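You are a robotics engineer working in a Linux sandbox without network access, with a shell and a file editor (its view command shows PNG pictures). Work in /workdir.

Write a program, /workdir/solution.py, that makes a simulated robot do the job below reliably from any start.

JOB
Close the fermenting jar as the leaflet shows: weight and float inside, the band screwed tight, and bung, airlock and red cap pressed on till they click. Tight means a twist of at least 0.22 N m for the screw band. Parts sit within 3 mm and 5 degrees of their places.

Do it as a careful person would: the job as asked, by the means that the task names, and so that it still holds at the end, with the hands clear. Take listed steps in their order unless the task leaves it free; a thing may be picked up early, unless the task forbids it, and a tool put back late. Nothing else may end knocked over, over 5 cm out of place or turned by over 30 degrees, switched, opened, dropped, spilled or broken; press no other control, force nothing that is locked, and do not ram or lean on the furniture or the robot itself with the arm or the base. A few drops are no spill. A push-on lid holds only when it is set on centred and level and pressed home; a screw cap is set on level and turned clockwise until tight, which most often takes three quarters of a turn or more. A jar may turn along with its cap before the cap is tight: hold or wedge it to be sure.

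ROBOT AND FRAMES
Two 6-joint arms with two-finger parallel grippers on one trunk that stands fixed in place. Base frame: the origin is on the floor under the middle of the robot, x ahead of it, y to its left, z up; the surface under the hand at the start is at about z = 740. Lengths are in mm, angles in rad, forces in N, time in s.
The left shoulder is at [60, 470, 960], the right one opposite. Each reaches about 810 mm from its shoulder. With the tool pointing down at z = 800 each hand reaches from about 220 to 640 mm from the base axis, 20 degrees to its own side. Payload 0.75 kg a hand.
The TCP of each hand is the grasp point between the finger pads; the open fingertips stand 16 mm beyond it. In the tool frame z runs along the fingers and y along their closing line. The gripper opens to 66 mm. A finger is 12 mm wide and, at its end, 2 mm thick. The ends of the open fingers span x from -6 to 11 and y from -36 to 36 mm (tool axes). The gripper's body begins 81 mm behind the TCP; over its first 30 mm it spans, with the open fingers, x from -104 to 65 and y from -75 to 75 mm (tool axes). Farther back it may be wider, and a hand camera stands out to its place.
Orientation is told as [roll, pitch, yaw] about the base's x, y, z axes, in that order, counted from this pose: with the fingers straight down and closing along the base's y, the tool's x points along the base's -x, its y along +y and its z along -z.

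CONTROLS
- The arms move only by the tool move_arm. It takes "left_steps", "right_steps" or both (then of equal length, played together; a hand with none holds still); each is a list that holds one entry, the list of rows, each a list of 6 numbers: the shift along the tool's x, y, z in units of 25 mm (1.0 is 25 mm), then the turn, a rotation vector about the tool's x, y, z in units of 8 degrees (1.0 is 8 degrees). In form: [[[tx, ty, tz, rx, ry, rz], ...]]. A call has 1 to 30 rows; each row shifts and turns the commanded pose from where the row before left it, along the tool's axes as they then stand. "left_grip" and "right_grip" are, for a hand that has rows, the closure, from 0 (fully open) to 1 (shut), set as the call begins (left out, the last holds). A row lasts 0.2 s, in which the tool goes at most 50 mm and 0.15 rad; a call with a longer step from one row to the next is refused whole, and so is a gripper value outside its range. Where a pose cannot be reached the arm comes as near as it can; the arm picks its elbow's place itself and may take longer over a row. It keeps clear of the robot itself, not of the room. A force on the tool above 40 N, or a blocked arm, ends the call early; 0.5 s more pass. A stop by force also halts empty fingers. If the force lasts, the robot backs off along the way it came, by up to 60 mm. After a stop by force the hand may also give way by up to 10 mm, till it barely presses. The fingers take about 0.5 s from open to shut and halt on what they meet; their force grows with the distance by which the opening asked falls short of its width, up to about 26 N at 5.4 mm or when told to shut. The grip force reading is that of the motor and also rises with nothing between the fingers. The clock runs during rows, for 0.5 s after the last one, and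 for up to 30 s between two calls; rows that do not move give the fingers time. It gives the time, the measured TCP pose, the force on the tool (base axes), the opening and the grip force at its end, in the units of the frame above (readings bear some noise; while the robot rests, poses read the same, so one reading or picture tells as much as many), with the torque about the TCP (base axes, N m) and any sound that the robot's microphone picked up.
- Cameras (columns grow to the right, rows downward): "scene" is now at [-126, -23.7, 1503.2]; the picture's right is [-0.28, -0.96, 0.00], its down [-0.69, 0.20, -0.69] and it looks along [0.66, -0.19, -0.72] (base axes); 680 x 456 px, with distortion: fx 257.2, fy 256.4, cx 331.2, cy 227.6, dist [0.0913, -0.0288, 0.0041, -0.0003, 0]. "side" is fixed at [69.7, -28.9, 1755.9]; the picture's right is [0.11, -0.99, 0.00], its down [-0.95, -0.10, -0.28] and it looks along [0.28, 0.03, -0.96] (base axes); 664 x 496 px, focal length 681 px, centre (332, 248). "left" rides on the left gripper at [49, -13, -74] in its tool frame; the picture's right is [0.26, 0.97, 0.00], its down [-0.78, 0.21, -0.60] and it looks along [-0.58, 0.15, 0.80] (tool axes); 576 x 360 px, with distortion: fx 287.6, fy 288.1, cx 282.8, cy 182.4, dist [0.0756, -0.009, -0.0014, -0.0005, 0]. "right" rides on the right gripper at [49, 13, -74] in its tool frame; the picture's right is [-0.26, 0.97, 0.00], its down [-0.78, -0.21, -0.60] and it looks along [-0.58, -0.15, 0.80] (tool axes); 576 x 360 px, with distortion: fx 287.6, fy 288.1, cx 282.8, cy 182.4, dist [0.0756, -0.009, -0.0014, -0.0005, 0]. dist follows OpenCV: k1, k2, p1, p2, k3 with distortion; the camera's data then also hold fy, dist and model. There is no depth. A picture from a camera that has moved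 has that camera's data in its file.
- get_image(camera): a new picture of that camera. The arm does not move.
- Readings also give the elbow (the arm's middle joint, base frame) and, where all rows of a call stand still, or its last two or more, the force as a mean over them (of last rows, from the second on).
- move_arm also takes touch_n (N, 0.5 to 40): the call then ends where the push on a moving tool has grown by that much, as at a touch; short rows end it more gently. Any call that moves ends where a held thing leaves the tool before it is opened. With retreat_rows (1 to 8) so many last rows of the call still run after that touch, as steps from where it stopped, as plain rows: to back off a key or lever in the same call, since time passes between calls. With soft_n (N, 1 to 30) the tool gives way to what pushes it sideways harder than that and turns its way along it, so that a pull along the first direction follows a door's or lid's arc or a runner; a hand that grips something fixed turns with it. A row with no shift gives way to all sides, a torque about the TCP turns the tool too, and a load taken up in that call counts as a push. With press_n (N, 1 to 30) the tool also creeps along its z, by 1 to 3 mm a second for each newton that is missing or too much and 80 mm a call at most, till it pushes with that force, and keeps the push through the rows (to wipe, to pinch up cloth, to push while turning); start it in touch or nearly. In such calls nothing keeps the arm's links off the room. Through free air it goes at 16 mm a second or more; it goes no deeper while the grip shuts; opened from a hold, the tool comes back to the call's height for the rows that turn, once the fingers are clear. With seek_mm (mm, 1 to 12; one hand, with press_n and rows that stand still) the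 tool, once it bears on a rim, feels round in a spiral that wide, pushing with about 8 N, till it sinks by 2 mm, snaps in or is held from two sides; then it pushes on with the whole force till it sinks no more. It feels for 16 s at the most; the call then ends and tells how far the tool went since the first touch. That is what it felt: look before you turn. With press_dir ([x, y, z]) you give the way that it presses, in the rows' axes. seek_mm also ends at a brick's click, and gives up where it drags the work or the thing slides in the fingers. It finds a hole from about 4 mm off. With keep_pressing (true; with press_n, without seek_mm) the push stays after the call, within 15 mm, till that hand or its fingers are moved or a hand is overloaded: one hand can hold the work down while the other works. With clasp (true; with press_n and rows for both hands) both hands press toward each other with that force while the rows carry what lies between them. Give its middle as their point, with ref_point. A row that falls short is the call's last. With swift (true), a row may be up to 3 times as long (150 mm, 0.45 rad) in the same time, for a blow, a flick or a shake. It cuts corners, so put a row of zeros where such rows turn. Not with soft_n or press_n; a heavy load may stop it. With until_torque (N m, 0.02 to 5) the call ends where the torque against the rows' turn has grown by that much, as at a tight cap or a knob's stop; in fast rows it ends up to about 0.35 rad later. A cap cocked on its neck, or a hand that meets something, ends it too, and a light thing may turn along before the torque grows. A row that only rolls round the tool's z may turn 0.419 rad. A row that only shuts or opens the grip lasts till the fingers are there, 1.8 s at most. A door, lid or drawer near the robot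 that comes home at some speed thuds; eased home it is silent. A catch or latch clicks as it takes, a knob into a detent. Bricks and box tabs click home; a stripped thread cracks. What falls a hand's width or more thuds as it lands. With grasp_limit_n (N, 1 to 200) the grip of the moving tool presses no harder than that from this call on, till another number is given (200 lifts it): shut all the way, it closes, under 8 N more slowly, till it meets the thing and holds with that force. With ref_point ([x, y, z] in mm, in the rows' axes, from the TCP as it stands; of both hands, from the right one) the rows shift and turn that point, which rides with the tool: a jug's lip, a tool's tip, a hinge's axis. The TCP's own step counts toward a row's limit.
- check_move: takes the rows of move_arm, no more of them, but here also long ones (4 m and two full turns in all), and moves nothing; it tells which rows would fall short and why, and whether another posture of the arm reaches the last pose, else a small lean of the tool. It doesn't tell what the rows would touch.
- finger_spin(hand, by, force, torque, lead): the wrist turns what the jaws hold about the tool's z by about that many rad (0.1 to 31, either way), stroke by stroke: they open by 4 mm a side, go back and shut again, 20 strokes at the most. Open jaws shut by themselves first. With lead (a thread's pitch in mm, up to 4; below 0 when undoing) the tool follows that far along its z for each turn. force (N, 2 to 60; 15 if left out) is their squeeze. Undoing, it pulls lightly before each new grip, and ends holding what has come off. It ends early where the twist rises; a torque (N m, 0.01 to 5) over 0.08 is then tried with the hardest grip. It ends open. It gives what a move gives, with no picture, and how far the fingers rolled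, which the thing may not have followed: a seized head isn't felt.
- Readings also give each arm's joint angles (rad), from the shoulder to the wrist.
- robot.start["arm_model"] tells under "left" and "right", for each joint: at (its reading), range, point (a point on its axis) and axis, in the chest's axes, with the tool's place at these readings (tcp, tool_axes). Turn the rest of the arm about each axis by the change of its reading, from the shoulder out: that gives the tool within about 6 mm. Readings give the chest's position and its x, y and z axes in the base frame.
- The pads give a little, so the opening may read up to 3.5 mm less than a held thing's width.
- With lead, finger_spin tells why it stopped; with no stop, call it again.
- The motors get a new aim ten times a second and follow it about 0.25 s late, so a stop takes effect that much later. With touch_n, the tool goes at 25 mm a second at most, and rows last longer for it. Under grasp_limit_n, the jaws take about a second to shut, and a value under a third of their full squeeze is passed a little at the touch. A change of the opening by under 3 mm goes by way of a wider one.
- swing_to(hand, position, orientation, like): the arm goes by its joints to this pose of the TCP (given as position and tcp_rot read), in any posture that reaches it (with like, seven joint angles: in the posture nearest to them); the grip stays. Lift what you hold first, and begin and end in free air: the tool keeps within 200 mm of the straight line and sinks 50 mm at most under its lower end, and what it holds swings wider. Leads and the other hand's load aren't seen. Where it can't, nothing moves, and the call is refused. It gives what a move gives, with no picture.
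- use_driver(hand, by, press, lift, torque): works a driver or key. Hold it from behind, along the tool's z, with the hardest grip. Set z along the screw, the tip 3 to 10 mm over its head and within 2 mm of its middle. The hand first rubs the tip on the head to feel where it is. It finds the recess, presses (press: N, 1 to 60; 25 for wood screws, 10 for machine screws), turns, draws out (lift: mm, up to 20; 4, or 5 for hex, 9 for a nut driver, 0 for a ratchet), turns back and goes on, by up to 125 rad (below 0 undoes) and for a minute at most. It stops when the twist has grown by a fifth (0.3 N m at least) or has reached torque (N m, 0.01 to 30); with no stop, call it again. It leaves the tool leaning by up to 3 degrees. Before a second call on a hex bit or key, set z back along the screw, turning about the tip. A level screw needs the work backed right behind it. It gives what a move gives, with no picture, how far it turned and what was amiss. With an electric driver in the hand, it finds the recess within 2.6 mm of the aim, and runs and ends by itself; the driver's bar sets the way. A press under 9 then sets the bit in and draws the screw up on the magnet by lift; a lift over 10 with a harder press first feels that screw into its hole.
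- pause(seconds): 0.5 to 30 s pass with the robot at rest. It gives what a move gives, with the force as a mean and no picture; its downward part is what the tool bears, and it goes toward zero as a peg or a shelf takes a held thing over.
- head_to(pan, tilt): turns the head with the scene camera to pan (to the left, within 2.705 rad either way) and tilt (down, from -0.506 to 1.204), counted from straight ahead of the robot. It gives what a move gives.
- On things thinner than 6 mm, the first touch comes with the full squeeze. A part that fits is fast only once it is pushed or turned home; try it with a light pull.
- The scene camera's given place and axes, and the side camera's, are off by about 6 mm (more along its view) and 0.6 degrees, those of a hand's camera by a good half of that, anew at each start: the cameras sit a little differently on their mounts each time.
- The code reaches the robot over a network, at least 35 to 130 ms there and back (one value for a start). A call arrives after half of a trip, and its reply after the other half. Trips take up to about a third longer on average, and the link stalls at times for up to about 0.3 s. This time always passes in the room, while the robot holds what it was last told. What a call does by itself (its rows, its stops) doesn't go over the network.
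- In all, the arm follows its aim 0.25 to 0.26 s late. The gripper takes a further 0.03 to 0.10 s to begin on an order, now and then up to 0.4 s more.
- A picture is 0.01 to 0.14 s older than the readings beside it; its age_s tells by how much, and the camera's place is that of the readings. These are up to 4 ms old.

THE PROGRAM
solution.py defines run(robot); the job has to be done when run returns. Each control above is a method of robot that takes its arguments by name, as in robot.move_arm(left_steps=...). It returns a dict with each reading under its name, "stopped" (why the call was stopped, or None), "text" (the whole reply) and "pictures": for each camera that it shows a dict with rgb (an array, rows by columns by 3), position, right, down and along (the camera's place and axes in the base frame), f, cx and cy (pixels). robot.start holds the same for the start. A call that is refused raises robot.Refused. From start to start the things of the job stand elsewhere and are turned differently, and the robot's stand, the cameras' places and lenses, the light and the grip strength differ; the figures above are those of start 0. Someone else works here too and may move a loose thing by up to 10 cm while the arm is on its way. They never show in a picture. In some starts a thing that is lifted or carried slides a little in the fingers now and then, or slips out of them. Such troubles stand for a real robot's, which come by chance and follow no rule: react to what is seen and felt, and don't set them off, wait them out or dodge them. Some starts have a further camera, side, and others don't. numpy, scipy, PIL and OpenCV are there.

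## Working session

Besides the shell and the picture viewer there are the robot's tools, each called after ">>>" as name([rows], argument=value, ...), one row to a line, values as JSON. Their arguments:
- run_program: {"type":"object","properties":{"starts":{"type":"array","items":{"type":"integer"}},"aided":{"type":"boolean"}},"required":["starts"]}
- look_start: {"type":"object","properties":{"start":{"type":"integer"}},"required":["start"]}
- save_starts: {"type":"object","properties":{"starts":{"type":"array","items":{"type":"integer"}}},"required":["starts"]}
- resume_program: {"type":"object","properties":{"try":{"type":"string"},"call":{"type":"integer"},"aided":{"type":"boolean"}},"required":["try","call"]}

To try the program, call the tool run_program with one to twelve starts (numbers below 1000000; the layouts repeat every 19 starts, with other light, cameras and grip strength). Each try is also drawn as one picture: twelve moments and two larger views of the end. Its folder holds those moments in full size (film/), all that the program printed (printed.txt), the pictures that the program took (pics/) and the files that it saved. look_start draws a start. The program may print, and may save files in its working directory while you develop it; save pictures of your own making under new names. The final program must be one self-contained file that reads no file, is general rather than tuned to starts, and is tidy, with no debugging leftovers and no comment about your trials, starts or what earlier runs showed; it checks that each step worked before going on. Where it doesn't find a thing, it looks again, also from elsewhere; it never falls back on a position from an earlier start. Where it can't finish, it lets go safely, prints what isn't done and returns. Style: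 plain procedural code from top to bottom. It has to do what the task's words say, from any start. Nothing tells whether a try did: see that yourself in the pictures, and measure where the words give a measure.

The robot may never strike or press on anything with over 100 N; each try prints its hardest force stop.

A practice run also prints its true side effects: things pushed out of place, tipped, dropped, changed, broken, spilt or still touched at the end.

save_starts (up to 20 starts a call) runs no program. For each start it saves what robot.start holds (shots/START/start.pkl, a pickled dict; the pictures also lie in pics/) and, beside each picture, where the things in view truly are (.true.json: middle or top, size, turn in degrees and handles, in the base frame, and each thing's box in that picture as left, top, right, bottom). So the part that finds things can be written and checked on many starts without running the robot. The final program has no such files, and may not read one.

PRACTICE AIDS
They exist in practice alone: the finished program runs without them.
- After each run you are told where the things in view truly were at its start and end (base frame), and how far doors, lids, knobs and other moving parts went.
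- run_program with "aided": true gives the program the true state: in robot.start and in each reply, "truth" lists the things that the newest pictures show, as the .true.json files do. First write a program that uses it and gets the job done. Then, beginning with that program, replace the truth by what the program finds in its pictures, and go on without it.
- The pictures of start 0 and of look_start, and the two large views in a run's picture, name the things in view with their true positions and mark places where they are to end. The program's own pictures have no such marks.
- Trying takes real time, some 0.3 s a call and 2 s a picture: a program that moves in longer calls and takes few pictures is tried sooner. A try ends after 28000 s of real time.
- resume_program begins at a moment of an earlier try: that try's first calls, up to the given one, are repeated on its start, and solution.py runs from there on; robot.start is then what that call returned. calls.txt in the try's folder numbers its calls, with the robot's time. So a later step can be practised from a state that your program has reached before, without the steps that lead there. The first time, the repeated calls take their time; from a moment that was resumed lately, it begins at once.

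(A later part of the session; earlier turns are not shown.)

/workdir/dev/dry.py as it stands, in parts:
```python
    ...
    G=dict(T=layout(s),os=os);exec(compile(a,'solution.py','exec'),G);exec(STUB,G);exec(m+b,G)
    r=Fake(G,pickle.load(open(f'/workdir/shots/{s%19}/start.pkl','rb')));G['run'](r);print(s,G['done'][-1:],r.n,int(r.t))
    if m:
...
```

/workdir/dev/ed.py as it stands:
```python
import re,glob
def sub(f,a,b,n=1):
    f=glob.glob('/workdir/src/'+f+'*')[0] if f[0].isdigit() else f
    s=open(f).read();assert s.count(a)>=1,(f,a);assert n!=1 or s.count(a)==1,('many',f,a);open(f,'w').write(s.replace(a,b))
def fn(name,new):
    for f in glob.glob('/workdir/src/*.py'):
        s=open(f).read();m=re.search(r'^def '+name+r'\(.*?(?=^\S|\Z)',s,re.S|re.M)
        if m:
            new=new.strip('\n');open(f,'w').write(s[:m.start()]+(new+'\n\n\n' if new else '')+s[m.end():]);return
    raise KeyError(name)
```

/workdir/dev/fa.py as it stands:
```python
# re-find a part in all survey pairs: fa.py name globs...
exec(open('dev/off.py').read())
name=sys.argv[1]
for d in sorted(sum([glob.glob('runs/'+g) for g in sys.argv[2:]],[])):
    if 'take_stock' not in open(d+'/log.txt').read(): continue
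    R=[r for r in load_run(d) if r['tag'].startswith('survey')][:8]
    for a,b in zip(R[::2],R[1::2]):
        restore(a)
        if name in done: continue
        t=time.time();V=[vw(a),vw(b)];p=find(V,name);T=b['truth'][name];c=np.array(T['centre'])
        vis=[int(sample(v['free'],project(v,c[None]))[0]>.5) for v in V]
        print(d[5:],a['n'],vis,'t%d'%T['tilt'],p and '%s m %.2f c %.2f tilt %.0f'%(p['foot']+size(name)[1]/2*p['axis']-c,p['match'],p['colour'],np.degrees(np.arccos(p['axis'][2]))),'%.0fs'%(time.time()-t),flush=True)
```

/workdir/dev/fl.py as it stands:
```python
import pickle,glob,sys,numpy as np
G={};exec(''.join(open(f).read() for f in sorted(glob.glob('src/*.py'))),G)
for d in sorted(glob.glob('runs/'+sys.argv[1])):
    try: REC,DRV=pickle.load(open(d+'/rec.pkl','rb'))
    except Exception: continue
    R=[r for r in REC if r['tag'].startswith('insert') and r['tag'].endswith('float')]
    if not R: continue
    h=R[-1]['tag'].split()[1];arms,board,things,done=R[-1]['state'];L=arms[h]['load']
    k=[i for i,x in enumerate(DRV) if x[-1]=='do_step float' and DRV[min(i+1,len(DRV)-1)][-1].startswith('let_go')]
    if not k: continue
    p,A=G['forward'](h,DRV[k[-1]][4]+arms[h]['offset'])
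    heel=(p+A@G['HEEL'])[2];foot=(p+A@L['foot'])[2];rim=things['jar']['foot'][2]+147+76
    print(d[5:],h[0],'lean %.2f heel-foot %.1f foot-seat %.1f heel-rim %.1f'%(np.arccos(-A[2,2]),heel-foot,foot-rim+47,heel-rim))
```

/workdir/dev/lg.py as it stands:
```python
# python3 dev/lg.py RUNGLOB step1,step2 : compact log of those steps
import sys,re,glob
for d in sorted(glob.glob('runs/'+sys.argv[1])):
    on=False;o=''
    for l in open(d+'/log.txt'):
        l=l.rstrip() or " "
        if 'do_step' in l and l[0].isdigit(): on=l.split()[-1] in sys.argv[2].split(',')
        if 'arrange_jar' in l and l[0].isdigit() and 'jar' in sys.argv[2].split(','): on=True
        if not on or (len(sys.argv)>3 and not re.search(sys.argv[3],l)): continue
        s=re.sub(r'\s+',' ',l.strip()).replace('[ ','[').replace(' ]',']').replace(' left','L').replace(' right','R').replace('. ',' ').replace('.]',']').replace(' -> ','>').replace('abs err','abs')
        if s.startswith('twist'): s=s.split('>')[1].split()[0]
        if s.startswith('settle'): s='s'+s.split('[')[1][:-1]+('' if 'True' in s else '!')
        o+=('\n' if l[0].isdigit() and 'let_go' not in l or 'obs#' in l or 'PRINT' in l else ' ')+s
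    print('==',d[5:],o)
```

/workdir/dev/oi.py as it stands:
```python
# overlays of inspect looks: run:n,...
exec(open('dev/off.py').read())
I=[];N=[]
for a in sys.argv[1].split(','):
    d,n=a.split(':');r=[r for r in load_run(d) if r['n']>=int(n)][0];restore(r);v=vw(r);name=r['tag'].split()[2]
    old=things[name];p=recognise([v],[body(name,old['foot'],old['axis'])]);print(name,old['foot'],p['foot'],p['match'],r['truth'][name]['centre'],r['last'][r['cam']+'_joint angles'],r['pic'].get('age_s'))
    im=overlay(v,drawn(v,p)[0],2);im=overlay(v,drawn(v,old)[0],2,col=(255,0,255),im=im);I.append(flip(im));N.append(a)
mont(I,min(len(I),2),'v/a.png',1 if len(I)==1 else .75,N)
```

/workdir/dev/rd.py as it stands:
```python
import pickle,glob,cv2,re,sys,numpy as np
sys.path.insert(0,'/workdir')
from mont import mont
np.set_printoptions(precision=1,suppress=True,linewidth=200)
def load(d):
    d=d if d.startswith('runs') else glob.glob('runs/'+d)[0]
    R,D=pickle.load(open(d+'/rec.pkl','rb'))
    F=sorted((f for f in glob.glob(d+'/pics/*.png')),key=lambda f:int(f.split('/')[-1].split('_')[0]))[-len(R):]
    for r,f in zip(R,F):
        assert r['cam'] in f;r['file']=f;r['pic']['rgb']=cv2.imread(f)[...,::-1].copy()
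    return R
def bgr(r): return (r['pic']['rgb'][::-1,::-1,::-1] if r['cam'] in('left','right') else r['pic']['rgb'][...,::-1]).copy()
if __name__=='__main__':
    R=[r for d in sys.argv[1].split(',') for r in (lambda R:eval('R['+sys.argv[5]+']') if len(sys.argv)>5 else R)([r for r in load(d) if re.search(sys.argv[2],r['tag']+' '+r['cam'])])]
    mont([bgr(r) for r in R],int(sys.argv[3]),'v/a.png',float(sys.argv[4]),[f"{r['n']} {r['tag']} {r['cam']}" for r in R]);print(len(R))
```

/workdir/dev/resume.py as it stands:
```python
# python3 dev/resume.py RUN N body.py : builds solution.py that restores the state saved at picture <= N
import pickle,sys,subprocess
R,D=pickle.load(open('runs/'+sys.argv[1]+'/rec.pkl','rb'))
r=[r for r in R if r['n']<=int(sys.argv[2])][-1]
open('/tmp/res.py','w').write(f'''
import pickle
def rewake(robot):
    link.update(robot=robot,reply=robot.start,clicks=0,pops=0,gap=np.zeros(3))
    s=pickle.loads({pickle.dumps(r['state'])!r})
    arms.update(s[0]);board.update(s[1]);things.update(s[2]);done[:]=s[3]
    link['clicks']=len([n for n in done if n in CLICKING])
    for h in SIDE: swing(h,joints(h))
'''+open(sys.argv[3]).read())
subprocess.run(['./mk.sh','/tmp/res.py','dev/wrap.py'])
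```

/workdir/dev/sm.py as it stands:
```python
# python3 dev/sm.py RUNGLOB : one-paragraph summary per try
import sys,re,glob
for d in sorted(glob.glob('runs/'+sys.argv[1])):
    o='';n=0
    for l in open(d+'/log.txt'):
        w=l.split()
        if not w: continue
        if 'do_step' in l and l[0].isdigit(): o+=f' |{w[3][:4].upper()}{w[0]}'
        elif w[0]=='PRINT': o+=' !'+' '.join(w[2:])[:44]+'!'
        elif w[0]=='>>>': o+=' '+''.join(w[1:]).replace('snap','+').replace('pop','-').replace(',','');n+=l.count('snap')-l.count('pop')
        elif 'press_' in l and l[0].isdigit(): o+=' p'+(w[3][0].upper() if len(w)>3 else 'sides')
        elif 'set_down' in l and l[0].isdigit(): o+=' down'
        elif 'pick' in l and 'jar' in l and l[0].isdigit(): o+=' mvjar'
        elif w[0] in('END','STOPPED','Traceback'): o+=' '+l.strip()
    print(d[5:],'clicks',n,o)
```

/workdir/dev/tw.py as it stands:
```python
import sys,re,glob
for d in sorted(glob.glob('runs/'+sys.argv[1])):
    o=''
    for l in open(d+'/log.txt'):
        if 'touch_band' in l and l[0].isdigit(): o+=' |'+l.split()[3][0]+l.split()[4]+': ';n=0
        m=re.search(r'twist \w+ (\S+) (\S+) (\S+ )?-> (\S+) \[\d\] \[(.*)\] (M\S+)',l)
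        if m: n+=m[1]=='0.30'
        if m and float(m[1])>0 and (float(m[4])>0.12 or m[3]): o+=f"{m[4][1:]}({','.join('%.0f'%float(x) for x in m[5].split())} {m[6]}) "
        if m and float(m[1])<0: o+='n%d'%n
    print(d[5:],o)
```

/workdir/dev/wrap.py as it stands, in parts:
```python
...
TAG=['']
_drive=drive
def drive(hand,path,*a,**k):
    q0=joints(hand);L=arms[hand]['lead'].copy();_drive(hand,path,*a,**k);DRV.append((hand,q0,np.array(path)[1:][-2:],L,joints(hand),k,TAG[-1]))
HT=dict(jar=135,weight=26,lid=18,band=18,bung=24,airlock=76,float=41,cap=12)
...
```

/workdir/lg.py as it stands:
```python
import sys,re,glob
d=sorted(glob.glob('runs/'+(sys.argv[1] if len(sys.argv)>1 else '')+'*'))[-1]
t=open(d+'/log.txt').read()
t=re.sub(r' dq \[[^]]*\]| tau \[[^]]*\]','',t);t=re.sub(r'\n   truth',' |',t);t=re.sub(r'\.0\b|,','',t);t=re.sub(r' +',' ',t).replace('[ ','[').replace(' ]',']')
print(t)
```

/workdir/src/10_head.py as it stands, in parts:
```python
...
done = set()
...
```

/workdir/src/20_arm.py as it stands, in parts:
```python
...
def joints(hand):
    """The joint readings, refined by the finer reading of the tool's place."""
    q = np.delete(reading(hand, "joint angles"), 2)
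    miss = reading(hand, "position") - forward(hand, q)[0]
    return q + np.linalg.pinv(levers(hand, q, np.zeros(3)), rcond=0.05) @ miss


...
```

```bash
cd /workdir && sed -i "s/G\['done'\]\[-1:\]/[x for x in G['STEPS'] if x in G['done']][-1:]/" dev/dry.py && grep -n "done" dev/pl.py dev/fa.py dev/off.py dev/oi.py dev/rd.py dev/resume.py | cut -c1-200; ./mk.sh dev/wrap.py && awk 'length>120 {print FILENAME FNR": "length}' src/*.py; timeout 500 python3 dev/dry.py 1 5 17 2>&1 | tail -20
```

```text
dev/pl.py:7:    T=layout(s);done.clear();board['pose']=np.array([*T['board']['centre'][:2],np.radians(T['board']['yaw'])])
dev/pl.py:17:        e=max(ways(things[n],p).values());o+='<%.0f> '%e if e<15 else ' ';done.append(n)
dev/fa.py:9:        if name in done: continue
dev/off.py:13:    done[:]=r['state'][3] if len(r['state'])>3 else []
dev/resume.py:10:    arms.update(s[0]);board.update(s[1]);things.update(s[2]);done[:]=s[3]
dev/resume.py:11:    link['clicks']=len([n for n in done if n in CLICKING])
1777 solution.py
Trouble: the left arm was stopped on its way
Trouble: the left arm was stopped on its way
Trouble: the left arm was stopped on its way
Trouble: the left arm was stopped on its way
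Trouble: the left arm was stopped on its way
Trouble: the left arm was stopped on its way
Trouble: the left arm was stopped on its way
Trouble: the left arm was stopped on its way
Not done: jar's place, weight, lid, band, screwing, bung, airlock, float, cap
5 ['calibration'] 24 41
Trouble: the left arm was stopped on its way
Trouble: the left arm was stopped on its way
Trouble: the left arm was stopped on its way
Trouble: the left arm was stopped on its way
Trouble: the left arm was stopped on its way
Trouble: the left arm was stopped on its way
Trouble: the left arm was stopped on its way
Trouble: the left arm was stopped on its way
Not done: jar's place, weight, lid, band, screwing, bung, airlock, float, cap
17 ['calibration'] 24 43
```

```bash
cd /workdir && python3 - <<'E'
exec(open('dev/ed.py').read())
sub('dev/wrap.py',"_drive(hand,path,*a,**k);DRV.append((hand,q0,np.array(path)[1:][-2:],L,joints(hand),k,TAG[-1]))","r=_drive(hand,path,*a,**k);DRV.append((hand,q0,np.array(path)[1:][-2:],L,joints(hand),k,TAG[-1]));return r")
sub('dev/pl.py','done.append(n)','done.add(n)')
sub('dev/off.py',"done[:]=r['state'][3] if len(r['state'])>3 else []","done.clear();done.update(r['state'][3] if len(r['state'])>3 else [])")
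sub('dev/resume.py','done[:]=s[3]','done.update(s[3])')
E
./mk.sh dev/wrap.py; timeout 500 python3 dev/dry.py 1 5 17 2>&1 | tail -20
```

```text
1777 solution.py
1 ['cap'] 229 401
5 ['cap'] 225 375
17 ['cap'] 256 443
```

>>> run_program(starts=[606,612,613,614,615,616,617,618,625,622,624,627], aided=true)

```text
start 606: the program ran to its end; ended at 803 s after 559 calls; force stops 0; side effects: none; picture: runs/056_start606/film.png
truly, at the start (base frame, mm): fermenting jar middle [408.0, 171.0, 807.0], turned -108.0 degrees; pickling weight middle [360.0, -33.0, 771.0], turned -101.0 degrees; airlock lid middle [438.0, -48.0, 767.0], turned -101.0 degrees; airlock float middle [344.0, -91.0, 779.0], turned -101.0 degrees; screw band middle [418.0, -131.0, 767.0], turned -101.0 degrees; rubber bung middle [439.0, 58.0, 752.0], turned -165.0 degrees; airlock middle [385.0, 45.0, 778.0], turned -65.0 degrees; airlock cap middle [328.0, -203.0, 764.0], turned -101.0 degrees; airlock parts board middle [383.0, -124.0, 749.0], turned -101.0 degrees; fermenting jar leaflet middle [657.0, 163.0, 873.0], turned -92.0 degrees
truly, at the end (base frame, mm): fermenting jar middle [369.0, 151.0, 807.0], turned -159.0 degrees; pickling weight middle [369.0, 150.0, 852.0], turned -141.0 degrees; airlock lid middle [369.0, 151.0, 878.0], turned -144.0 degrees; airlock float middle [369.0, 152.0, 937.0], turned -86.0 degrees; screw band middle [369.0, 151.0, 871.0], turned 127.0 degrees; rubber bung middle [369.0, 151.0, 887.0], turned -68.0 degrees; airlock middle [369.0, 151.0, 925.0], turned -71.0 degrees; airlock cap middle [369.0, 151.0, 962.0], turned -79.0 degrees; airlock parts board middle [383.0, -124.0, 749.0], turned -101.0 degrees; shipping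 label middle [495.0, 770.0, 815.0], turned -90.0 degrees
Trouble: the jar is not where it should be

start 612: the program ran to its end; ended at 711 s after 489 calls; force stops 0; side effects: none; picture: runs/056_start612/film.png
truly, at the start (base frame, mm): fermenting jar middle [337.0, 65.0, 807.0], turned 28.0 degrees; pickling weight middle [311.0, -224.0, 771.0], turned -82.0 degrees; airlock lid middle [390.0, -212.0, 767.0], turned -82.0 degrees; airlock float middle [314.0, -284.0, 779.0], turned -82.0 degrees; screw band middle [397.0, -297.0, 767.0], turned -82.0 degrees; rubber bung middle [482.0, -122.0, 752.0], turned -21.0 degrees; airlock middle [403.0, -34.0, 778.0], turned -53.0 degrees; airlock cap middle [335.0, -395.0, 764.0], turned -82.0 degrees; airlock parts board middle [362.0, -302.0, 749.0], turned -82.0 degrees; fermenting jar leaflet middle [704.0, 10.0, 873.0], turned -91.0 degrees
truly, at the end (base frame, mm): fermenting jar middle [307.0, 45.0, 807.0], turned 14.0 degrees; pickling weight middle [307.0, 44.0, 852.0], turned -69.0 degrees; airlock lid middle [308.0, 44.0, 878.0], turned -65.0 degrees; airlock float middle [307.0, 43.0, 937.0], turned -55.0 degrees; screw band middle [307.0, 45.0, 871.0], turned -149.0 degrees; rubber bung middle [308.0, 44.0, 887.0], turned -94.0 degrees; airlock middle [308.0, 44.0, 925.0], turned -39.0 degrees; airlock cap middle [307.0, 44.0, 962.0], turned -34.0 degrees; airlock parts board middle [362.0, -302.0, 749.0], turned -82.0 degrees; shipping label middle [495.0, 620.0, 815.0], turned -90.0 degrees; label feeder middle [521.0, 620.0, 777.0], turned -90.0 degrees
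Trouble: the bung is not where it should be

start 613: the program ran to its end; ended at 679 s after 467 calls; force stops 0; side effects: none; picture: runs/056_start613/film.png
truly, at the start (base frame, mm): fermenting jar middle [434.0, 243.0, 807.0], turned 171.0 degrees; pickling weight middle [345.0, -95.0, 771.0], turned -89.0 degrees; airlock lid middle [425.0, -93.0, 767.0], turned -89.0 degrees; airlock float middle [341.0, -155.0, 779.0], turned -89.0 degrees; screw band middle [422.0, -178.0, 767.0], turned -89.0 degrees; rubber bung middle [291.0, -12.0, 752.0], turned -144.0 degrees; airlock middle [436.0, 142.0, 778.0], turned 38.0 degrees; airlock cap middle [349.0, -268.0, 764.0], turned -89.0 degrees; airlock parts board middle [387.0, -179.0, 749.0], turned -89.0 degrees; fermenting jar leaflet middle [667.0, 112.0, 873.0], turned -107.0 degrees
truly, at the end (base frame, mm): fermenting jar middle [334.0, 65.0, 807.0], turned 133.0 degrees; pickling weight middle [335.0, 66.0, 852.0], turned -90.0 degrees; airlock lid middle [334.0, 65.0, 878.0], turned -84.0 degrees; airlock float middle [334.0, 65.0, 937.0], turned -74.0 degrees; screw band middle [334.0, 65.0, 871.0], turned 173.0 degrees; rubber bung middle [334.0, 65.0, 887.0], turned -142.0 degrees; airlock middle [334.0, 65.0, 925.0], turned 22.0 degrees; airlock cap middle [334.0, 65.0, 962.0], turned -60.0 degrees; airlock parts board middle [387.0, -179.0, 749.0], turned -89.0 degrees; shipping label middle [495.0, 720.0, 815.0], turned -90.0 degrees; label feeder middle [521.0, 720.0, 777.0], turned -90.0 degrees
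Trouble: the weight does not sit in its place

start 614: the program ran to its end; ended at 752 s after 526 calls; force stops 0; side effects: none; picture: runs/056_start614/film.png
truly, at the start (base frame, mm): fermenting jar middle [432.0, 89.0, 807.0], turned 116.0 degrees; pickling weight middle [335.0, -116.0, 771.0], turned -101.0 degrees; airlock lid middle [413.0, -131.0, 767.0], turned -101.0 degrees; airlock float middle [318.0, -174.0, 779.0], turned -101.0 degrees; screw band middle [391.0, -214.0, 767.0], turned -101.0 degrees; rubber bung middle [359.0, -397.0, 752.0], turned -70.0 degrees; airlock middle [473.0, -23.0, 778.0], turned -92.0 degrees; airlock cap middle [301.0, -285.0, 764.0], turned -101.0 degrees; fermenting jar leaflet middle [630.0, 90.0, 873.0], turned -82.0 degrees; airlock parts board middle [357.0, -207.0, 749.0], turned -101.0 degrees
truly, at the end (base frame, mm): fermenting jar middle [353.0, 41.0, 807.0], turned 88.0 degrees; pickling weight middle [352.0, 41.0, 852.0], turned -112.0 degrees; airlock lid middle [353.0, 41.0, 878.0], turned -101.0 degrees; airlock float middle [353.0, 40.0, 937.0], turned -85.0 degrees; screw band middle [353.0, 41.0, 871.0], turned 149.0 degrees; rubber bung middle [353.0, 41.0, 887.0], turned -23.0 degrees; airlock middle [353.0, 41.0, 925.0], turned -80.0 degrees; airlock cap middle [353.0, 41.0, 962.0], turned -78.0 degrees; shipping label middle [495.0, 670.0, 815.0], turned -90.0 degrees; airlock parts board middle [357.0, -207.0, 749.0], turned -101.0 degrees; label feeder middle [521.0, 670.0, 777.0], turned -90.0 degrees
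Trouble: the band is not where it should be

start 615: the program ran to its end; ended at 741 s after 459 calls; force stops 0; side effects: none; picture: runs/056_start615/film.png
truly, at the start (base frame, mm): fermenting jar middle [467.0, 196.0, 807.0], turned 45.0 degrees; pickling weight middle [331.0, 37.0, 771.0], turned -81.0 degrees; airlock lid middle [410.0, 49.0, 767.0], turned -81.0 degrees; airlock float middle [335.0, -23.0, 779.0], turned -81.0 degrees; screw band middle [418.0, -36.0, 767.0], turned -81.0 degrees; rubber bung middle [533.0, 23.0, 752.0], turned -142.0 degrees; airlock middle [560.0, -243.0, 778.0], turned 170.0 degrees; airlock cap middle [357.0, -134.0, 764.0], turned -81.0 degrees; airlock parts board middle [383.0, -41.0, 749.0], turned -81.0 degrees; fermenting jar leaflet middle [680.0, 204.0, 873.0], turned -85.0 degrees
truly, at the end (base frame, mm): fermenting jar middle [337.0, 190.0, 807.0], turned 15.0 degrees; pickling weight middle [337.0, 190.0, 852.0], turned -86.0 degrees; airlock lid middle [337.0, 191.0, 878.0], turned -96.0 degrees; airlock float middle [338.0, 189.0, 937.0], turned -65.0 degrees; screw band middle [337.0, 190.0, 871.0], turned 157.0 degrees; rubber bung middle [337.0, 191.0, 887.0], turned -145.0 degrees; airlock middle [337.0, 191.0, 925.0], turned -147.0 degrees; airlock cap middle [337.0, 190.0, 962.0], turned -55.0 degrees
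Trouble: the cap is not where it should be

start 616: the program ran to its end; ended at 662 s after 458 calls; force stops 0; side effects: none; picture: runs/056_start616/film.png
truly, at the start (base frame, mm): fermenting jar middle [403.0, 103.0, 807.0], turned 56.0 degrees; pickling weight middle [325.0, -20.0, 771.0], turned -91.0 degrees; airlock lid middle [404.0, -22.0, 767.0], turned -91.0 degrees; airlock float middle [318.0, -79.0, 779.0], turned -91.0 degrees; screw band middle [397.0, -106.0, 767.0], turned -91.0 degrees; rubber bung middle [508.0, -113.0, 752.0], turned -28.0 degrees; airlock middle [485.0, -299.0, 778.0], turned 49.0 degrees; airlock cap middle [320.0, -193.0, 764.0], turned -91.0 degrees; airlock parts board middle [362.0, -106.0, 749.0], turned -91.0 degrees; fermenting jar leaflet middle [711.0, 171.0, 873.0], turned -106.0 degrees
truly, at the end (base frame, mm): fermenting jar middle [412.0, 107.0, 807.0], turned 36.0 degrees; pickling weight middle [413.0, 107.0, 852.0], turned -97.0 degrees; airlock lid middle [412.0, 107.0, 878.0], turned -106.0 degrees; airlock float middle [412.0, 108.0, 937.0], turned -67.0 degrees; screw band middle [412.0, 107.0, 871.0], turned 154.0 degrees; rubber bung middle [412.0, 107.0, 887.0], turned -9.0 degrees; airlock middle [412.0, 107.0, 925.0], turned 88.0 degrees; airlock cap middle [412.0, 107.0, 962.0], turned -79.0 degrees; shipping label middle [545.0, 720.0, 815.0], turned -90.0 degrees; airlock parts board middle [362.0, -106.0, 749.0], turned -91.0 degrees

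start 617: the program ran to its end; ended at 644 s after 455 calls; force stops 0; side effects: none; picture: runs/056_start617/film.png
truly, at the start (base frame, mm): fermenting jar middle [357.0, 11.0, 807.0], turned -113.0 degrees; pickling weight middle [390.0, -125.0, 771.0], turned -90.0 degrees; airlock lid middle [470.0, -125.0, 767.0], turned -90.0 degrees; airlock float middle [385.0, -185.0, 779.0], turned -90.0 degrees; screw band middle [465.0, -210.0, 767.0], turned -90.0 degrees; rubber bung middle [390.0, -235.0, 758.0], turned -90.0 degrees; airlock middle [293.0, -260.0, 778.0], turned 119.0 degrees; airlock cap middle [390.0, -298.0, 764.0], turned -90.0 degrees; airlock parts board middle [430.0, -210.0, 749.0], turned -90.0 degrees; fermenting jar leaflet middle [752.0, 81.0, 873.0], turned -104.0 degrees
truly, at the end (base frame, mm): fermenting jar middle [364.0, 38.0, 807.0], turned -118.0 degrees; pickling weight middle [365.0, 39.0, 852.0], turned -83.0 degrees; airlock lid middle [364.0, 38.0, 878.0], turned -78.0 degrees; airlock float middle [363.0, 37.0, 937.0], turned -72.0 degrees; screw band middle [364.0, 38.0, 871.0], turned -167.0 degrees; rubber bung middle [364.0, 38.0, 887.0], turned -65.0 degrees; airlock middle [364.0, 38.0, 925.0], turned 138.0 degrees; airlock cap middle [365.0, 38.0, 962.0], turned -57.0 degrees; airlock parts board middle [430.0, -210.0, 749.0], turned -90.0 degrees; shipping label middle [545.0, 670.0, 815.0], turned -90.0 degrees; label feeder middle [571.0, 670.0, 777.0], turned -90.0 degrees

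start 618: the program ran to its end; ended at 660 s after 449 calls; force stops 0; side effects: none; picture: runs/056_start618/film.png
truly, at the start (base frame, mm): fermenting jar middle [479.0, 200.0, 807.0], turned -86.0 degrees; pickling weight middle [303.0, -17.0, 771.0], turned -88.0 degrees; airlock lid middle [383.0, -14.0, 767.0], turned -88.0 degrees; airlock float middle [300.0, -77.0, 779.0], turned -88.0 degrees; screw band middle [381.0, -100.0, 767.0], turned -88.0 degrees; rubber bung middle [512.0, -67.0, 752.0], turned -26.0 degrees; airlock middle [518.0, -174.0, 778.0], turned 176.0 degrees; airlock cap middle [309.0, -190.0, 764.0], turned -88.0 degrees; airlock parts board middle [346.0, -101.0, 749.0], turned -88.0 degrees; fermenting jar leaflet middle [698.0, 256.0, 873.0], turned -78.0 degrees
truly, at the end (base frame, mm): fermenting jar middle [400.0, 88.0, 807.0], turned -110.0 degrees; pickling weight middle [399.0, 88.0, 852.0], turned -79.0 degrees; airlock lid middle [400.0, 88.0, 878.0], turned -92.0 degrees; airlock float middle [400.0, 88.0, 937.0], turned -71.0 degrees; screw band middle [400.0, 88.0, 871.0], turned -179.0 degrees; rubber bung middle [400.0, 88.0, 887.0], turned -9.0 degrees; airlock middle [400.0, 88.0, 925.0], turned -157.0 degrees; airlock cap middle [399.0, 88.0, 962.0], turned -78.0 degrees; shipping label middle [495.0, 770.0, 815.0], turned -90.0 degrees

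start 625: the program ran to its end; ended at 727 s after 492 calls; force stops 0; side effects: none; picture: runs/056_start625/film.png
truly, at the start (base frame, mm): fermenting jar middle [408.0, 171.0, 807.0], turned -108.0 degrees; pickling weight middle [360.0, -33.0, 771.0], turned -101.0 degrees; airlock lid middle [438.0, -48.0, 767.0], turned -101.0 degrees; airlock float middle [344.0, -91.0, 779.0], turned -101.0 degrees; screw band middle [418.0, -131.0, 767.0], turned -101.0 degrees; rubber bung middle [439.0, 58.0, 752.0], turned -165.0 degrees; airlock middle [385.0, 45.0, 778.0], turned -65.0 degrees; airlock cap middle [328.0, -203.0, 764.0], turned -101.0 degrees; airlock parts board middle [383.0, -124.0, 749.0], turned -101.0 degrees; fermenting jar leaflet middle [657.0, 163.0, 873.0], turned -92.0 degrees
truly, at the end (base frame, mm): fermenting jar middle [365.0, 146.0, 807.0], turned -137.0 degrees; pickling weight middle [366.0, 145.0, 852.0], turned -110.0 degrees; airlock lid middle [365.0, 146.0, 878.0], turned -117.0 degrees; airlock float middle [365.0, 145.0, 937.0], turned -94.0 degrees; screw band middle [365.0, 146.0, 871.0], turned 153.0 degrees; rubber bung middle [365.0, 146.0, 887.0], turned -70.0 degrees; airlock middle [365.0, 146.0, 925.0], turned -59.0 degrees; airlock cap middle [365.0, 146.0, 962.0], turned -81.0 degrees; airlock parts board middle [383.0, -124.0, 749.0], turned -101.0 degrees; shipping label middle [495.0, 770.0, 815.0], turned -90.0 degrees
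Trouble: the float is not where it should be

start 622: the program ran to its end; ended at 669 s after 464 calls; force stops 0; side effects: none; picture: runs/056_start622/film.png
truly, at the start (base frame, mm): fermenting jar middle [377.0, 96.0, 807.0], turned 91.0 degrees; pickling weight middle [335.0, -113.0, 771.0], turned -90.0 degrees; airlock lid middle [415.0, -114.0, 767.0], turned -90.0 degrees; airlock float middle [330.0, -173.0, 779.0], turned -90.0 degrees; screw band middle [410.0, -199.0, 767.0], turned -90.0 degrees; rubber bung middle [551.0, -110.0, 752.0], turned 107.0 degrees; airlock middle [455.0, 47.0, 778.0], turned -80.0 degrees; airlock cap middle [334.0, -286.0, 764.0], turned -90.0 degrees; airlock parts board middle [375.0, -199.0, 749.0], turned -90.0 degrees
truly, at the end (base frame, mm): fermenting jar middle [327.0, 99.0, 807.0], turned 78.0 degrees; pickling weight middle [327.0, 98.0, 852.0], turned -89.0 degrees; airlock lid middle [328.0, 99.0, 878.0], turned -81.0 degrees; airlock float middle [327.0, 99.0, 937.0], turned -73.0 degrees; screw band middle [327.0, 99.0, 871.0], turned 165.0 degrees; rubber bung middle [328.0, 99.0, 887.0], turned 132.0 degrees; airlock middle [328.0, 99.0, 925.0], turned -67.0 degrees; airlock cap middle [328.0, 100.0, 962.0], turned -60.0 degrees; airlock parts board middle [375.0, -199.0, 749.0], turned -90.0 degrees; shipping label middle [545.0, 720.0, 815.0], turned -90.0 degrees
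Trouble: the band is not where it should be

start 624: the program ran to its end; ended at 786 s after 542 calls; force stops 0; side effects: none; picture: runs/056_start624/film.png
truly, at the start (base frame, mm): fermenting jar middle [495.0, 36.0, 807.0], turned -127.0 degrees; pickling weight middle [290.0, -18.0, 771.0], turned -90.0 degrees; airlock lid middle [370.0, -18.0, 767.0], turned -90.0 degrees; airlock float middle [284.0, -78.0, 779.0], turned -90.0 degrees; screw band middle [364.0, -103.0, 767.0], turned -90.0 degrees; rubber bung middle [479.0, -71.0, 752.0], turned 22.0 degrees; airlock middle [360.0, -388.0, 778.0], turned -85.0 degrees; airlock cap middle [289.0, -191.0, 764.0], turned -90.0 degrees; airlock parts board middle [329.0, -103.0, 749.0], turned -90.0 degrees
truly, at the end (base frame, mm): fermenting jar middle [276.0, 78.0, 807.0], turned -147.0 degrees; pickling weight middle [276.0, 77.0, 852.0], turned -91.0 degrees; airlock lid middle [276.0, 78.0, 878.0], turned -92.0 degrees; airlock float middle [275.0, 77.0, 937.0], turned -81.0 degrees; screw band middle [276.0, 78.0, 871.0], turned 152.0 degrees; rubber bung middle [276.0, 78.0, 887.0], turned 48.0 degrees; airlock middle [276.0, 78.0, 925.0], turned -34.0 degrees; airlock cap middle [276.0, 77.0, 962.0], turned -72.0 degrees; shipping label middle [495.0, 720.0, 815.0], turned -90.0 degrees; label feeder middle [521.0, 720.0, 777.0], turned -90.0 degrees; airlock parts board middle [329.0, -103.0, 749.0], turned -90.0 degrees
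Trouble: the jar is not where it should be
Trouble: the airlock has shifted in the fingers

start 627: the program ran to its end; ended at 676 s after 465 calls; force stops 0; side effects: none; picture: runs/056_start627/film.png
truly, at the start (base frame, mm): fermenting jar middle [335.0, 107.0, 807.0], turned -3.0 degrees; pickling weight middle [290.0, -25.0, 771.0], turned -90.0 degrees; airlock lid middle [370.0, -25.0, 767.0], turned -90.0 degrees; airlock float middle [285.0, -85.0, 779.0], turned -90.0 degrees; screw band middle [365.0, -110.0, 767.0], turned -90.0 degrees; rubber bung middle [288.0, -264.0, 752.0], turned 42.0 degrees; airlock middle [438.0, 141.0, 778.0], turned -114.0 degrees; airlock cap middle [290.0, -198.0, 764.0], turned -90.0 degrees; airlock parts board middle [330.0, -110.0, 749.0], turned -90.0 degrees; fermenting jar leaflet middle [638.0, 130.0, 873.0], turned -93.0 degrees
truly, at the end (base frame, mm): fermenting jar middle [309.0, 84.0, 807.0], turned -19.0 degrees; pickling weight middle [309.0, 85.0, 852.0], turned -99.0 degrees; airlock lid middle [309.0, 83.0, 878.0], turned -94.0 degrees; airlock float middle [311.0, 84.0, 937.0], turned -84.0 degrees; screw band middle [309.0, 84.0, 871.0], turned 152.0 degrees; rubber bung middle [309.0, 83.0, 887.0], turned 66.0 degrees; airlock middle [309.0, 83.0, 925.0], turned -132.0 degrees; airlock cap middle [310.0, 84.0, 962.0], turned -72.0 degrees; shipping label middle [445.0, 770.0, 815.0], turned -90.0 degrees; airlock parts board middle [330.0, -110.0, 749.0], turned -90.0 degrees
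```

```bash
cd /workdir && cp -r src src_056 && python3 dev/sm.py '056*' | cut -c1-260; grep -h SHORT runs/056*/log.txt | cut -c1-250; python3 dev/fl.py '056*' | awk '{printf "%s/%s ", $8,$10}'; echo; python3 dev/tw.py '056*' | cut -c1-220
```

```text
056_start606 clicks 3  |CALI0 |JAR'50 mvjar !the jar is not where it should be! mvjar |JAR'127 |WEIG127 |LID175 |BAND221 |SCRE301 |BUNG460 down pB + |AIRL577 pA + |FLOA670 |CAP718 pC + END 803 real 1147
056_start612 clicks 3  |CALI0 |JAR'49 mvjar |WEIG89 |LID139 |BAND179 |SCRE216 |BUNG326 !the bung is not where it should be! |BUNG353 down down pB + |AIRL515 pA + |FLOA598 |CAP643 pC + END 711 real 1034
056_start613 clicks 3  |CALI0 |JAR'52 mvjar |WEIG98 !the weight does not sit in its place! |WEIG161 |LID169 |BAND205 |SCRE246 |BUNG370 pB + |AIRL429 pA + |FLOA528 |CAP600 pC + END 679 real 1008
056_start614 clicks 3  |CALI0 |JAR'50 mvjar |WEIG98 |LID165 |BAND206 !the band is not where it should be! |BAND250 |SCRE319 |BUNG436 pB + |AIRL518 pA + |FLOA618 |CAP681 pC + END 752 real 1058
056_start615 clicks 3  |CALI0 |JAR'56 mvjar |WEIG102 |LID154 |BAND203 |SCRE261 |BUNG382 pB + |AIRL456 pA + |FLOA545 |CAP601 !the cap is not where it should be! |CAP632 - psides + pC + END 741 real 1107
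056_start616 clicks 3  |CALI0 |JAR'51 |WEIG51 |LID112 |BAND154 |SCRE205 |BUNG336 pB + |AIRL411 pA + |FLOA503 |CAP551 - psides + pC + END 662 real 1028
056_start617 clicks 3  |CALI0 |JAR'51 mvjar |WEIG94 |LID162 |BAND203 |SCRE245 |BUNG361 pB + |AIRL433 pA + |FLOA526 |CAP575 pC + END 644 real 970
056_start618 clicks 3  |CALI0 |JAR'53 mvjar |WEIG92 |LID138 |BAND191 |SCRE245 |BUNG365 pB + |AIRL433 pA + |FLOA532 |CAP582 pC + END 660 real 1027
056_start622 clicks 3  |CALI0 |JAR'51 mvjar |WEIG88 |LID156 |BAND198 !the band is not where it should be! |BAND224 |SCRE276 |BUNG392 pB + |AIRL462 pA + |FLOA547 |CAP601 pC + END 669 real 981
056_start624 clicks 3  |CALI0 |JAR'51 mvjar STOPPED stopped in row 13 (left hand): the held thing left the tool; the commanded pose is now the measured one !the jar is not where it should be! mvjar |JAR'148 |WEIG148 |LID207 |BAND248 |SCRE302 |BUNG420 pB + |AIR
056_start625 clicks 3  |CALI0 |JAR'50 mvjar |WEIG88 |LID147 |BAND189 |SCRE242 |BUNG349 down pB + |AIRL479 +- psides + |FLOA566 !the float is not where it should be! |FLOA596 |CAP652 pC + END 727 real 1048
056_start627 clicks 3  |CALI0 |JAR'52 mvjar |WEIG97 |LID156 |BAND192 |SCRE253 |BUNG372 pB + |AIRL450 pA + |FLOA516 |CAP570 - psides + pC + END 676 real 1021
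   SHORT inspect right float ["right hand out of reach, approached as far as the arm can: row 6 (row 6: the arm can't take that pose from this posture; short by 6.0 mm and 0.0 rad)"]
21.2/7.9 19.8/6.2 23.1/7.7 25.0/8.0 23.7/7.9 23.7/7.7 21.4/6.0 23.3/8.7 25.4/9.0 23.6/7.6 25.2/8.0 19.9/4.7 
056_start606  |l-2.90: n17 |l-2.90: .21(-1,2,19 M-0.40) .26(3,-2,26 M-0.30) .28(4,-2,28 M-0.24) .30(3,-1,27 M-0.17) .26(2,2,27 M-0.55) .29(5,-2,28 M-0.05) .25(1,1,26 M-0.33) .24(-2,4,21 M-0.42) .26(6,-0,28 M-0.19) n11 |l
056_start612  |l-2.90: n17 |l-2.90: .36(2,-4,21 M-0.08) .44(2,-3,31 M-0.13) .48(-4,10,24 M-0.19) n10
056_start613  |l-2.90: n17 |l-2.90: .34(-0,-0,23 M0.00) .41(-5,7,27 M-0.42) .51(1,1,31 M0.23) n11
056_start614  |l-2.90: n17 |l-2.90: .25(-4,7,22 M-0.20) .40(-6,9,26 M-0.38) .45(5,-6,32 M0.29) n11
056_start615  |l-2.90: .13(2,-3,20 M0.21) n17 |l-2.90: .20(2,-2,20 M-0.28) .21(-5,7,25 M-0.73) .30(1,1,28 M-0.26) .39(4,-2,29 M0.07) .43(4,-1,27 M-0.18) n12
056_start616  |l-2.90: n17 |l-2.90: .23(4,-1,20 M0.04) .35(-6,9,23 M-0.39) .43(-2,3,25 M-0.16) n12
056_start617  |l-2.90: n17 |l-2.90: .25(-2,1,20 M-0.49) .38(-9,10,21 M-0.24) .40(-4,3,26 M-0.37) n10
056_start618  |l-2.90: n17 |l-2.90: .22(-2,2,21 M-0.41) .33(-2,0,28 M-0.40) .37(-1,0,29 M-0.34) .37(-2,3,28 M-0.33) n10
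056_start622  |l-2.90: n17 |l-2.90: .14(4,-5,20 M0.13) .14(3,-5,19 M0.32) .13(-0,0,19 M0.42) .37(-0,1,19 M-0.18) .42(2,-4,26 M-0.35) .48(-4,4,24 M-0.30) n11
056_start624  |l-2.90: .13(2,-4,22 M0.15) .13(2,-5,21 M-0.20) n17 |l-2.90: .13(2,-6,20 M0.23) .30(1,0,19 M-0.27) .38(1,-2,29 M-0.35) .43(2,-0,30 M-0.22) n11
056_start625  |l-2.90: n17 |l-2.90: .26(1,2,19 M-0.39) .41(2,0,28 M0.02) .42(-4,6,26 M-0.51) n11
056_start627  |l-2.90: .14(4,-5,20 M0.16) n17 |l-2.90: .13(-2,2,19 M0.32) .13(1,-2,20 M0.28) .36(-2,3,18 M-0.27) .44(-1,0,26 M-0.20) .50(-3,5,24 M-0.21) n11
```

```bash
cd /workdir && python3 dev/lg.py 056_start624 airlock | cut -c1-300; python3 dev/lg.py 056_start613 weight | cut -c1-300
```

```text
== 056_start624 
496 #336 do_step airlock
496 #336 inspectR airlock 0.30 0.00 saw [354.1 -391.8 738.3] ax [-0.0, -0.0, 1.0] m 0.71 c 0.00 mid [354 -391.8 776.3] TRUE [360.0, -388.0, 778.0] t0
500 #339 pickR airlock 0.30 0.00 s2 again airlock [-0.4 0.3 -0.4] m 0.88 err [-6.3 -3.6 -2.1] s1 lowerR>0.28 [7] [-2.9 -1 -0.5] gripR 0 20>31.00 [1]
519 #353 insertR airlock
519 #353 bring_overR airlock
obs#358 ja68 we78 li74 ba85 bu69 ai32 airlock-bung [-14.6 -26.8 32.5] tilt [-0.4 -5.9] TRUE [-16 -33 59] tilt 2 abs [-6.8 -5.2 -2.1]
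PRINT Trouble: the airlock has shifted in the fingers
528 #358 take_stock
536 #360 survey ()
536 #360 set_downR lowerR>9.28 [8] [1.6 1.9 6.3] 551 #370 let_goR gripR 50>49.50 [1]
556 #373 arrange_jar best_place>(() None None) [0]
556 #373 do_step airlock
556 #373 inspectR airlock 0.50 0.00 saw [341.6 -115.3 756.6] ax [-0.01, -0.01, 1.0] m 0.47 c 0.00 mid [341.4 -115.6 794.6] TRUE [347.0, -112.0, 796.0] t0
558 #375 pickR airlock 0.50 0.00 s0 again airlock [0.2 -0.1 -0.2] m 0.68 err [-5.2 -3.2 -1.7] s0 lowerR>-0.87 [6] [1.6 0.6 -0.8] gripR 0 20>30.50 [1]
572 #385 insertR airlock
572 #385 bring_overR airlock
obs#390 ja63 we76 li72 ba85 bu73 ai68 airlock-bung [-16.2 -34 56.9] tilt [1.3 1] TRUE [-16 -34 56] tilt 1 abs [-6.6 -4.4 -2.5] gripR 0 9.00>31.00 [1] s1 s2
obs#397 ja65 we76 li67 ba81 bu70 ai61 airlock-bung [1.2 0.7 26.1] tilt [2.1 1.7] TRUE [0 -1 26] tilt 2 abs [-7.1 -5.7 -1.3] s0 lowerR>-3.16 [5] [0 0.3 -1.9] lowerR>-1.16 [0] [0 0.3 -1.9] 595 #402 let_goR gripR 50>50.00 [1]
600 #405 is_seatedR airlock
obs#408 ja70 we76 li76 ba88 bu78 ai67 airlock-bung [0.5 0.2 13.4] tilt [0.8 1.4] TRUE [0 0 14] tilt 0 abs [-6.3 -4.5 -2.3]
602 #408 press_top airlock
obs#413 ja91 we73 li65 ba86 bu71 ai58 airlock-bung [-0.2 0.2 13.7] tilt [-0.2 -0.2] TRUE [0 0 14] tilt 0 abs [-3.1 -3.8 -1.2] s0 s1 s0 s3 s5 s1 s1 s3 s1 s1 s1 s3 >>> snap
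== 056_start613 
98 #51 do_step weight
98 #51 inspectR weight 0.35 0.01 saw [346.7 -93.7 758.9] ax [0.0, -0.0, 1.0] m 0.73 c 0.00 mid [346.7 -93.7 771.9] TRUE [345.0, -95.0, 771.0] t0
108 #56 pickR weight 0.35 0.01 s1 again weight [-1 -0.1 0.3] m 0.65 err [1.2 0.4 1.2] s2 lowerR>-0.66 [2] [0.5 1.6 -1.2] gripR 0 200>13.50 [1]
120 #65 insertR weight
120 #65 bring_overR weight
obs#70 ja59 we69 weight-jar [-13.7 -26.7 167.6] tilt [-0 0.1] TRUE [-15 -26 166] tilt 0 abs [0.7 0.6 -0.7] s1 s1
obs#75 ja70 we72 weight-jar [-0.9 -0.6 141.3] tilt [-0.5 -0.5] TRUE [-2 0 139] tilt 1 abs [0.9 0.5 -1.2] s3 lowerR>-0.56 [2] [3.8 6.3 -0.2] lowerR>-0.49 [4] [2.1 3.7 -2.1] s2 146 #86 let_goR gripR 21>21.50 [1]
151 #89 is_seatedR weight
obs#92 ja75 we87 weight-jar [0.5 2.2 100.4] tilt [0 0.4] TRUE [0 2 99] tilt 0 abs [0.1 -0.4 -0.2]
PRINT Trouble: the weight does not sit in its place
153 #92 take_stock
161 #94 survey ()
161 #94 arrange_jar best_place>(() None None) [0]
161 #94 do_step weight
161 #94 is_seatedL weight
obs#98 ja74 we89 weight-jar [0.4 1.4 100.2] tilt [-0.1 0.1] TRUE [0 2 99] tilt 0 abs [2.6 1.5 -1.2]
```

```bash
cd /workdir && python3 dev/tw.py '056_start606'; python3 dev/lg.py 056_start606 screwing | cut -c1-330;  cat dev/oi.py dev/off.py
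```

```text
056_start606  |l-2.90: n17 |l-2.90: .21(-1,2,19 M-0.40) .26(3,-2,26 M-0.30) .28(4,-2,28 M-0.24) .30(3,-1,27 M-0.17) .26(2,2,27 M-0.55) .29(5,-2,28 M-0.05) .25(1,1,26 M-0.33) .24(-2,4,21 M-0.42) .26(6,-0,28 M-0.19) n11 |l-0.90: .40(1,-2,20 M0.14) .48(3,-4,29 M-0.24) .47(5,-5,29 M-0.27) n1
== 056_start606 
301 #200 do_step screwing
301 #200 touch_bandL -2.90
obs#205 ja75 we81 li70 ba82 band-lid [-0.2 0.3 -2.1] tilt [0 -0] TRUE [0 0 -2] tilt 0 abs [0.7 2.1 0.2] s5 lowerL>4.48 [7] [-0.3 0 3.2] -0.03 -0.04 -0.06 0.06 0.01 0.06 0.05 0.05 -0.04 0.05 0.03 0.05 0.09 0.05 0.09 0.11 0.07 0.03 0.10 0.08 -0.16 -0.05
361 #241 touch_bandL -2.90
obs#246 ja72 we75 li62 ba83 band-lid [-0.5 0.5 -5.3] tilt [0 -0.1] TRUE [-1 0 -5] tilt 0 abs [0.3 1.9 0.8] s5 lowerL>4.20 [5] [1.1 -1.6 5] 0.02 -0.03 -0.04 0.02 0.02 0.07 0.02 0.02 0.03 0.05 0.00 0.08 0.08 0.21 0.26 0.28 0.30 0.26 0.29 0.25 0.24 0.26 -0.00 -0.04
420 #282 touch_bandL -0.90
obs#286 ja76 we77 li59 ba85 band-lid [0.4 0.5 -7.4] tilt [-0.1 -0] TRUE [0 0 -7] tilt 0 abs [-1.6 2.6 0.7] s6 lowerL>3.93 [8] [1.1 -1.3 4.1] -0.06 -0.05 -0.09 0.40 0.48 0.47 0.15 -0.01
454 #310 is_seatedL band
obs#315 ja75 we68 li68 ba85 band-lid [0.1 0.2 -7.4] tilt [-0.1 0.1] TRUE [0 0 -7] tilt 0 abs [-0.4 3.5 0.1]
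# overlays of inspect looks: run:n,...
exec(open('dev/off.py').read())
I=[];N=[]
for a in sys.argv[1].split(','):
    d,n=a.split(':');r=[r for r in load_run(d) if r['n']>=int(n)][0];restore(r);v=vw(r);name=r['tag'].split()[2]
    old=things[name];p=recognise([v],[body(name,old['foot'],old['axis'])]);print(name,old['foot'],p['foot'],p['match'],r['truth'][name]['centre'],r['last'][r['cam']+'_joint angles'],r['pic'].get('age_s'))
    im=overlay(v,drawn(v,p)[0],2);im=overlay(v,drawn(v,old)[0],2,col=(255,0,255),im=im);I.append(flip(im));N.append(a)
mont(I,min(len(I),2),'v/a.png',1 if len(I)==1 else .75,N)
exec(open('dev/rd.py').read().split("if __name__")[0])
import time;load_run=load
for f in sorted(glob.glob('src/*.py')): exec(compile(open(f).read(),f,'exec'))
class Mock:
    def get_image(s,camera): return dict(pictures={camera:s.r['pic']})
    def head_to(s,**k): return link['reply']
link['gap']=np.zeros(3);link['bung in doubt']=False
def use(r): link.update(robot=Mock(),reply=r['last'],clicks=0,pops=0);link['robot'].r=r
def vw(r):
    use(r);v=look(r['cam']);v['rec']=r;return v
def restore(r):
    for d,s in zip((arms,board,things),pickle.loads(pickle.dumps(r['state']))): d.clear();d.update(s)
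    done.clear();done.update(r['state'][3] if len(r['state'])>3 else [])
    for a in arms.values():
        if isinstance(a['mount'],tuple): u,_,v=np.linalg.svd(a['mount'][1]);a['mount']=dict(place=a['mount'][0],axes=u@v)
def overlay(v,X,k=3,box=None,col=(0,255,0),im=None,shade=False):
    if im is None:
        im=v['rec']['pic']['rgb'][...,::-1].copy()
        if shade: im[...,2]=np.maximum(im[...,2],(1-v['free'])*110)
        im=cv2.resize(im,None,fx=k,fy=k,interpolation=cv2.INTER_CUBIC)
    uv=project(v,X)
    for p in uv: cv2.circle(im,tuple(np.round((p+0.5)*k-0.5).astype(int).tolist()),0 if k<2 else 1,col,-1)
    if box:
        m=((uv.min(0)+uv.max(0))/2*k).astype(int);im=cv2.getRectSubPix(im,box if isinstance(box,tuple) else (box,box),(float(m[0]),float(m[1])))
    return im
def flip(im): return im[::-1,::-1].copy()
```

```bash
cd /workdir && python3 dev/lg.py 056_start612 bung | cut -c1-260 | head -30
```

```text
== 056_start612 
326 #225 do_step bung
326 #225 inspectR bung 0.50 0.00
PRINT Trouble: the bung is not where it should be
331 #228 take_stock
341 #231 survey () find bung [476.1 -40.1 750.8] ax [-0.94, 0.35, -0.0] m 0.75 c 0.47 mid [464.8 -35.9 750.7] TRUE [461.0, -35.0, 751.0] t90
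353 #237 arrange_jar best_place>(() None None) [0]
353 #237 do_step bung
353 #237 inspectR airlock 0.50 -0.00 saw [409.7 -33.7 739.5] ax [-0.0, 0.0, 1.0] m 0.86 c 0.00 mid [409.7 -33.7 777.5] TRUE [403.0, -34.0, 778.0] t0
359 #240 pickR airlock 0.50 -0.00 s1 again airlock [-0.9 0 0.9] m 0.81 err [6.1 -0.4 0.4] s0 lowerR>0.15 [6] [1.1 0.3 -2] gripR 0 20>30.80 [1]
374 #251 set_downR lowerR>2.41 [8] [-0.3 0.2 5.5] 392 #262 let_goR gripR 50>49.90 [1]
396 #265 inspectR bung 0.20 -1.95 saw [480.5 -38.7 751.8] ax [-0.94, 0.34, -0.0] m 0.82 c 0.00 mid [469.2 -34.7 751.8] TRUE [461.0, -35.0, 751.0] t90
404 #269 pickR bung 0.20 -1.95 s1 again bung [0.1 0.2 0] m 0.71 err [19.4 -3.5 16.8] s0 lowerR>-1.57 [4] [-4.5 -5 -1.1] gripR 0 200>21.80 [1]
416 #278 set_downR lowerR>0.52 [9] [0.2 -0.7 -0.5] 438 #290 let_goR gripR 40>39.80 [1]
442 #293 inspectR bung -0.50 0.00 saw [327.4 -152.6 751.6] ax [0.67, 0.74, -0.0] m 0.56 c 0.00 mid [335.5 -143.7 751.6] TRUE [329.0, -143.0, 751.0] t90
445 #295 pickR bung -0.50 0.00 s2 again bung [0.5 -0 0.9] m 0.61 err [-1.3 -9.3 17.5] s1 lowerR>-2.84 [3] [-0.8 -2.9 -2.2] gripR 0 200>21.40 [1]
457 #305 insertR bung
457 #305 bring_overR bung
obs#311 ja80 we67 li68 ba82 bu70 bung-lid [-18.1 -33.3 45.8] tilt [0.3 0.5] TRUE [-18 -33 46] tilt 1 abs [6.1 1.4 -1.8] s1 s1
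obs#316 ja79 we69 li54 ba84 bu61 bung-lid [-0.6 -0.5 19.4] tilt [-0.7 -1.2] TRUE [-1 0 19] tilt 2 abs [6.5 1.2 -1.1] s4 lowerR>-0.55 [3] [-1.3 -1.9 -2] lowerR>0.72 [1] [-0.9 -1.4 -1.2] 484 #324 let_goR gripR 40>40.20 [1]
488 #326 is_seatedR bung
obs#330 ja74 we75 li56 ba81 bu80 bung-lid [-0.1 -0.8 6.2] tilt [-0 0] TRUE [0 0 7] tilt 0 abs [6.8 0.7 -1]
492 #330 press_top bung
obs#335 ja58 we76 li48 ba84 bu65 bung-lid [-0 -1 6.5] tilt [0 -0] TRUE [0 0 7] tilt 0 abs [4.6 -0.7 -1.3] s0 s1 s0 s0 s0 s0 s0 s1 s0 >>> snap
```

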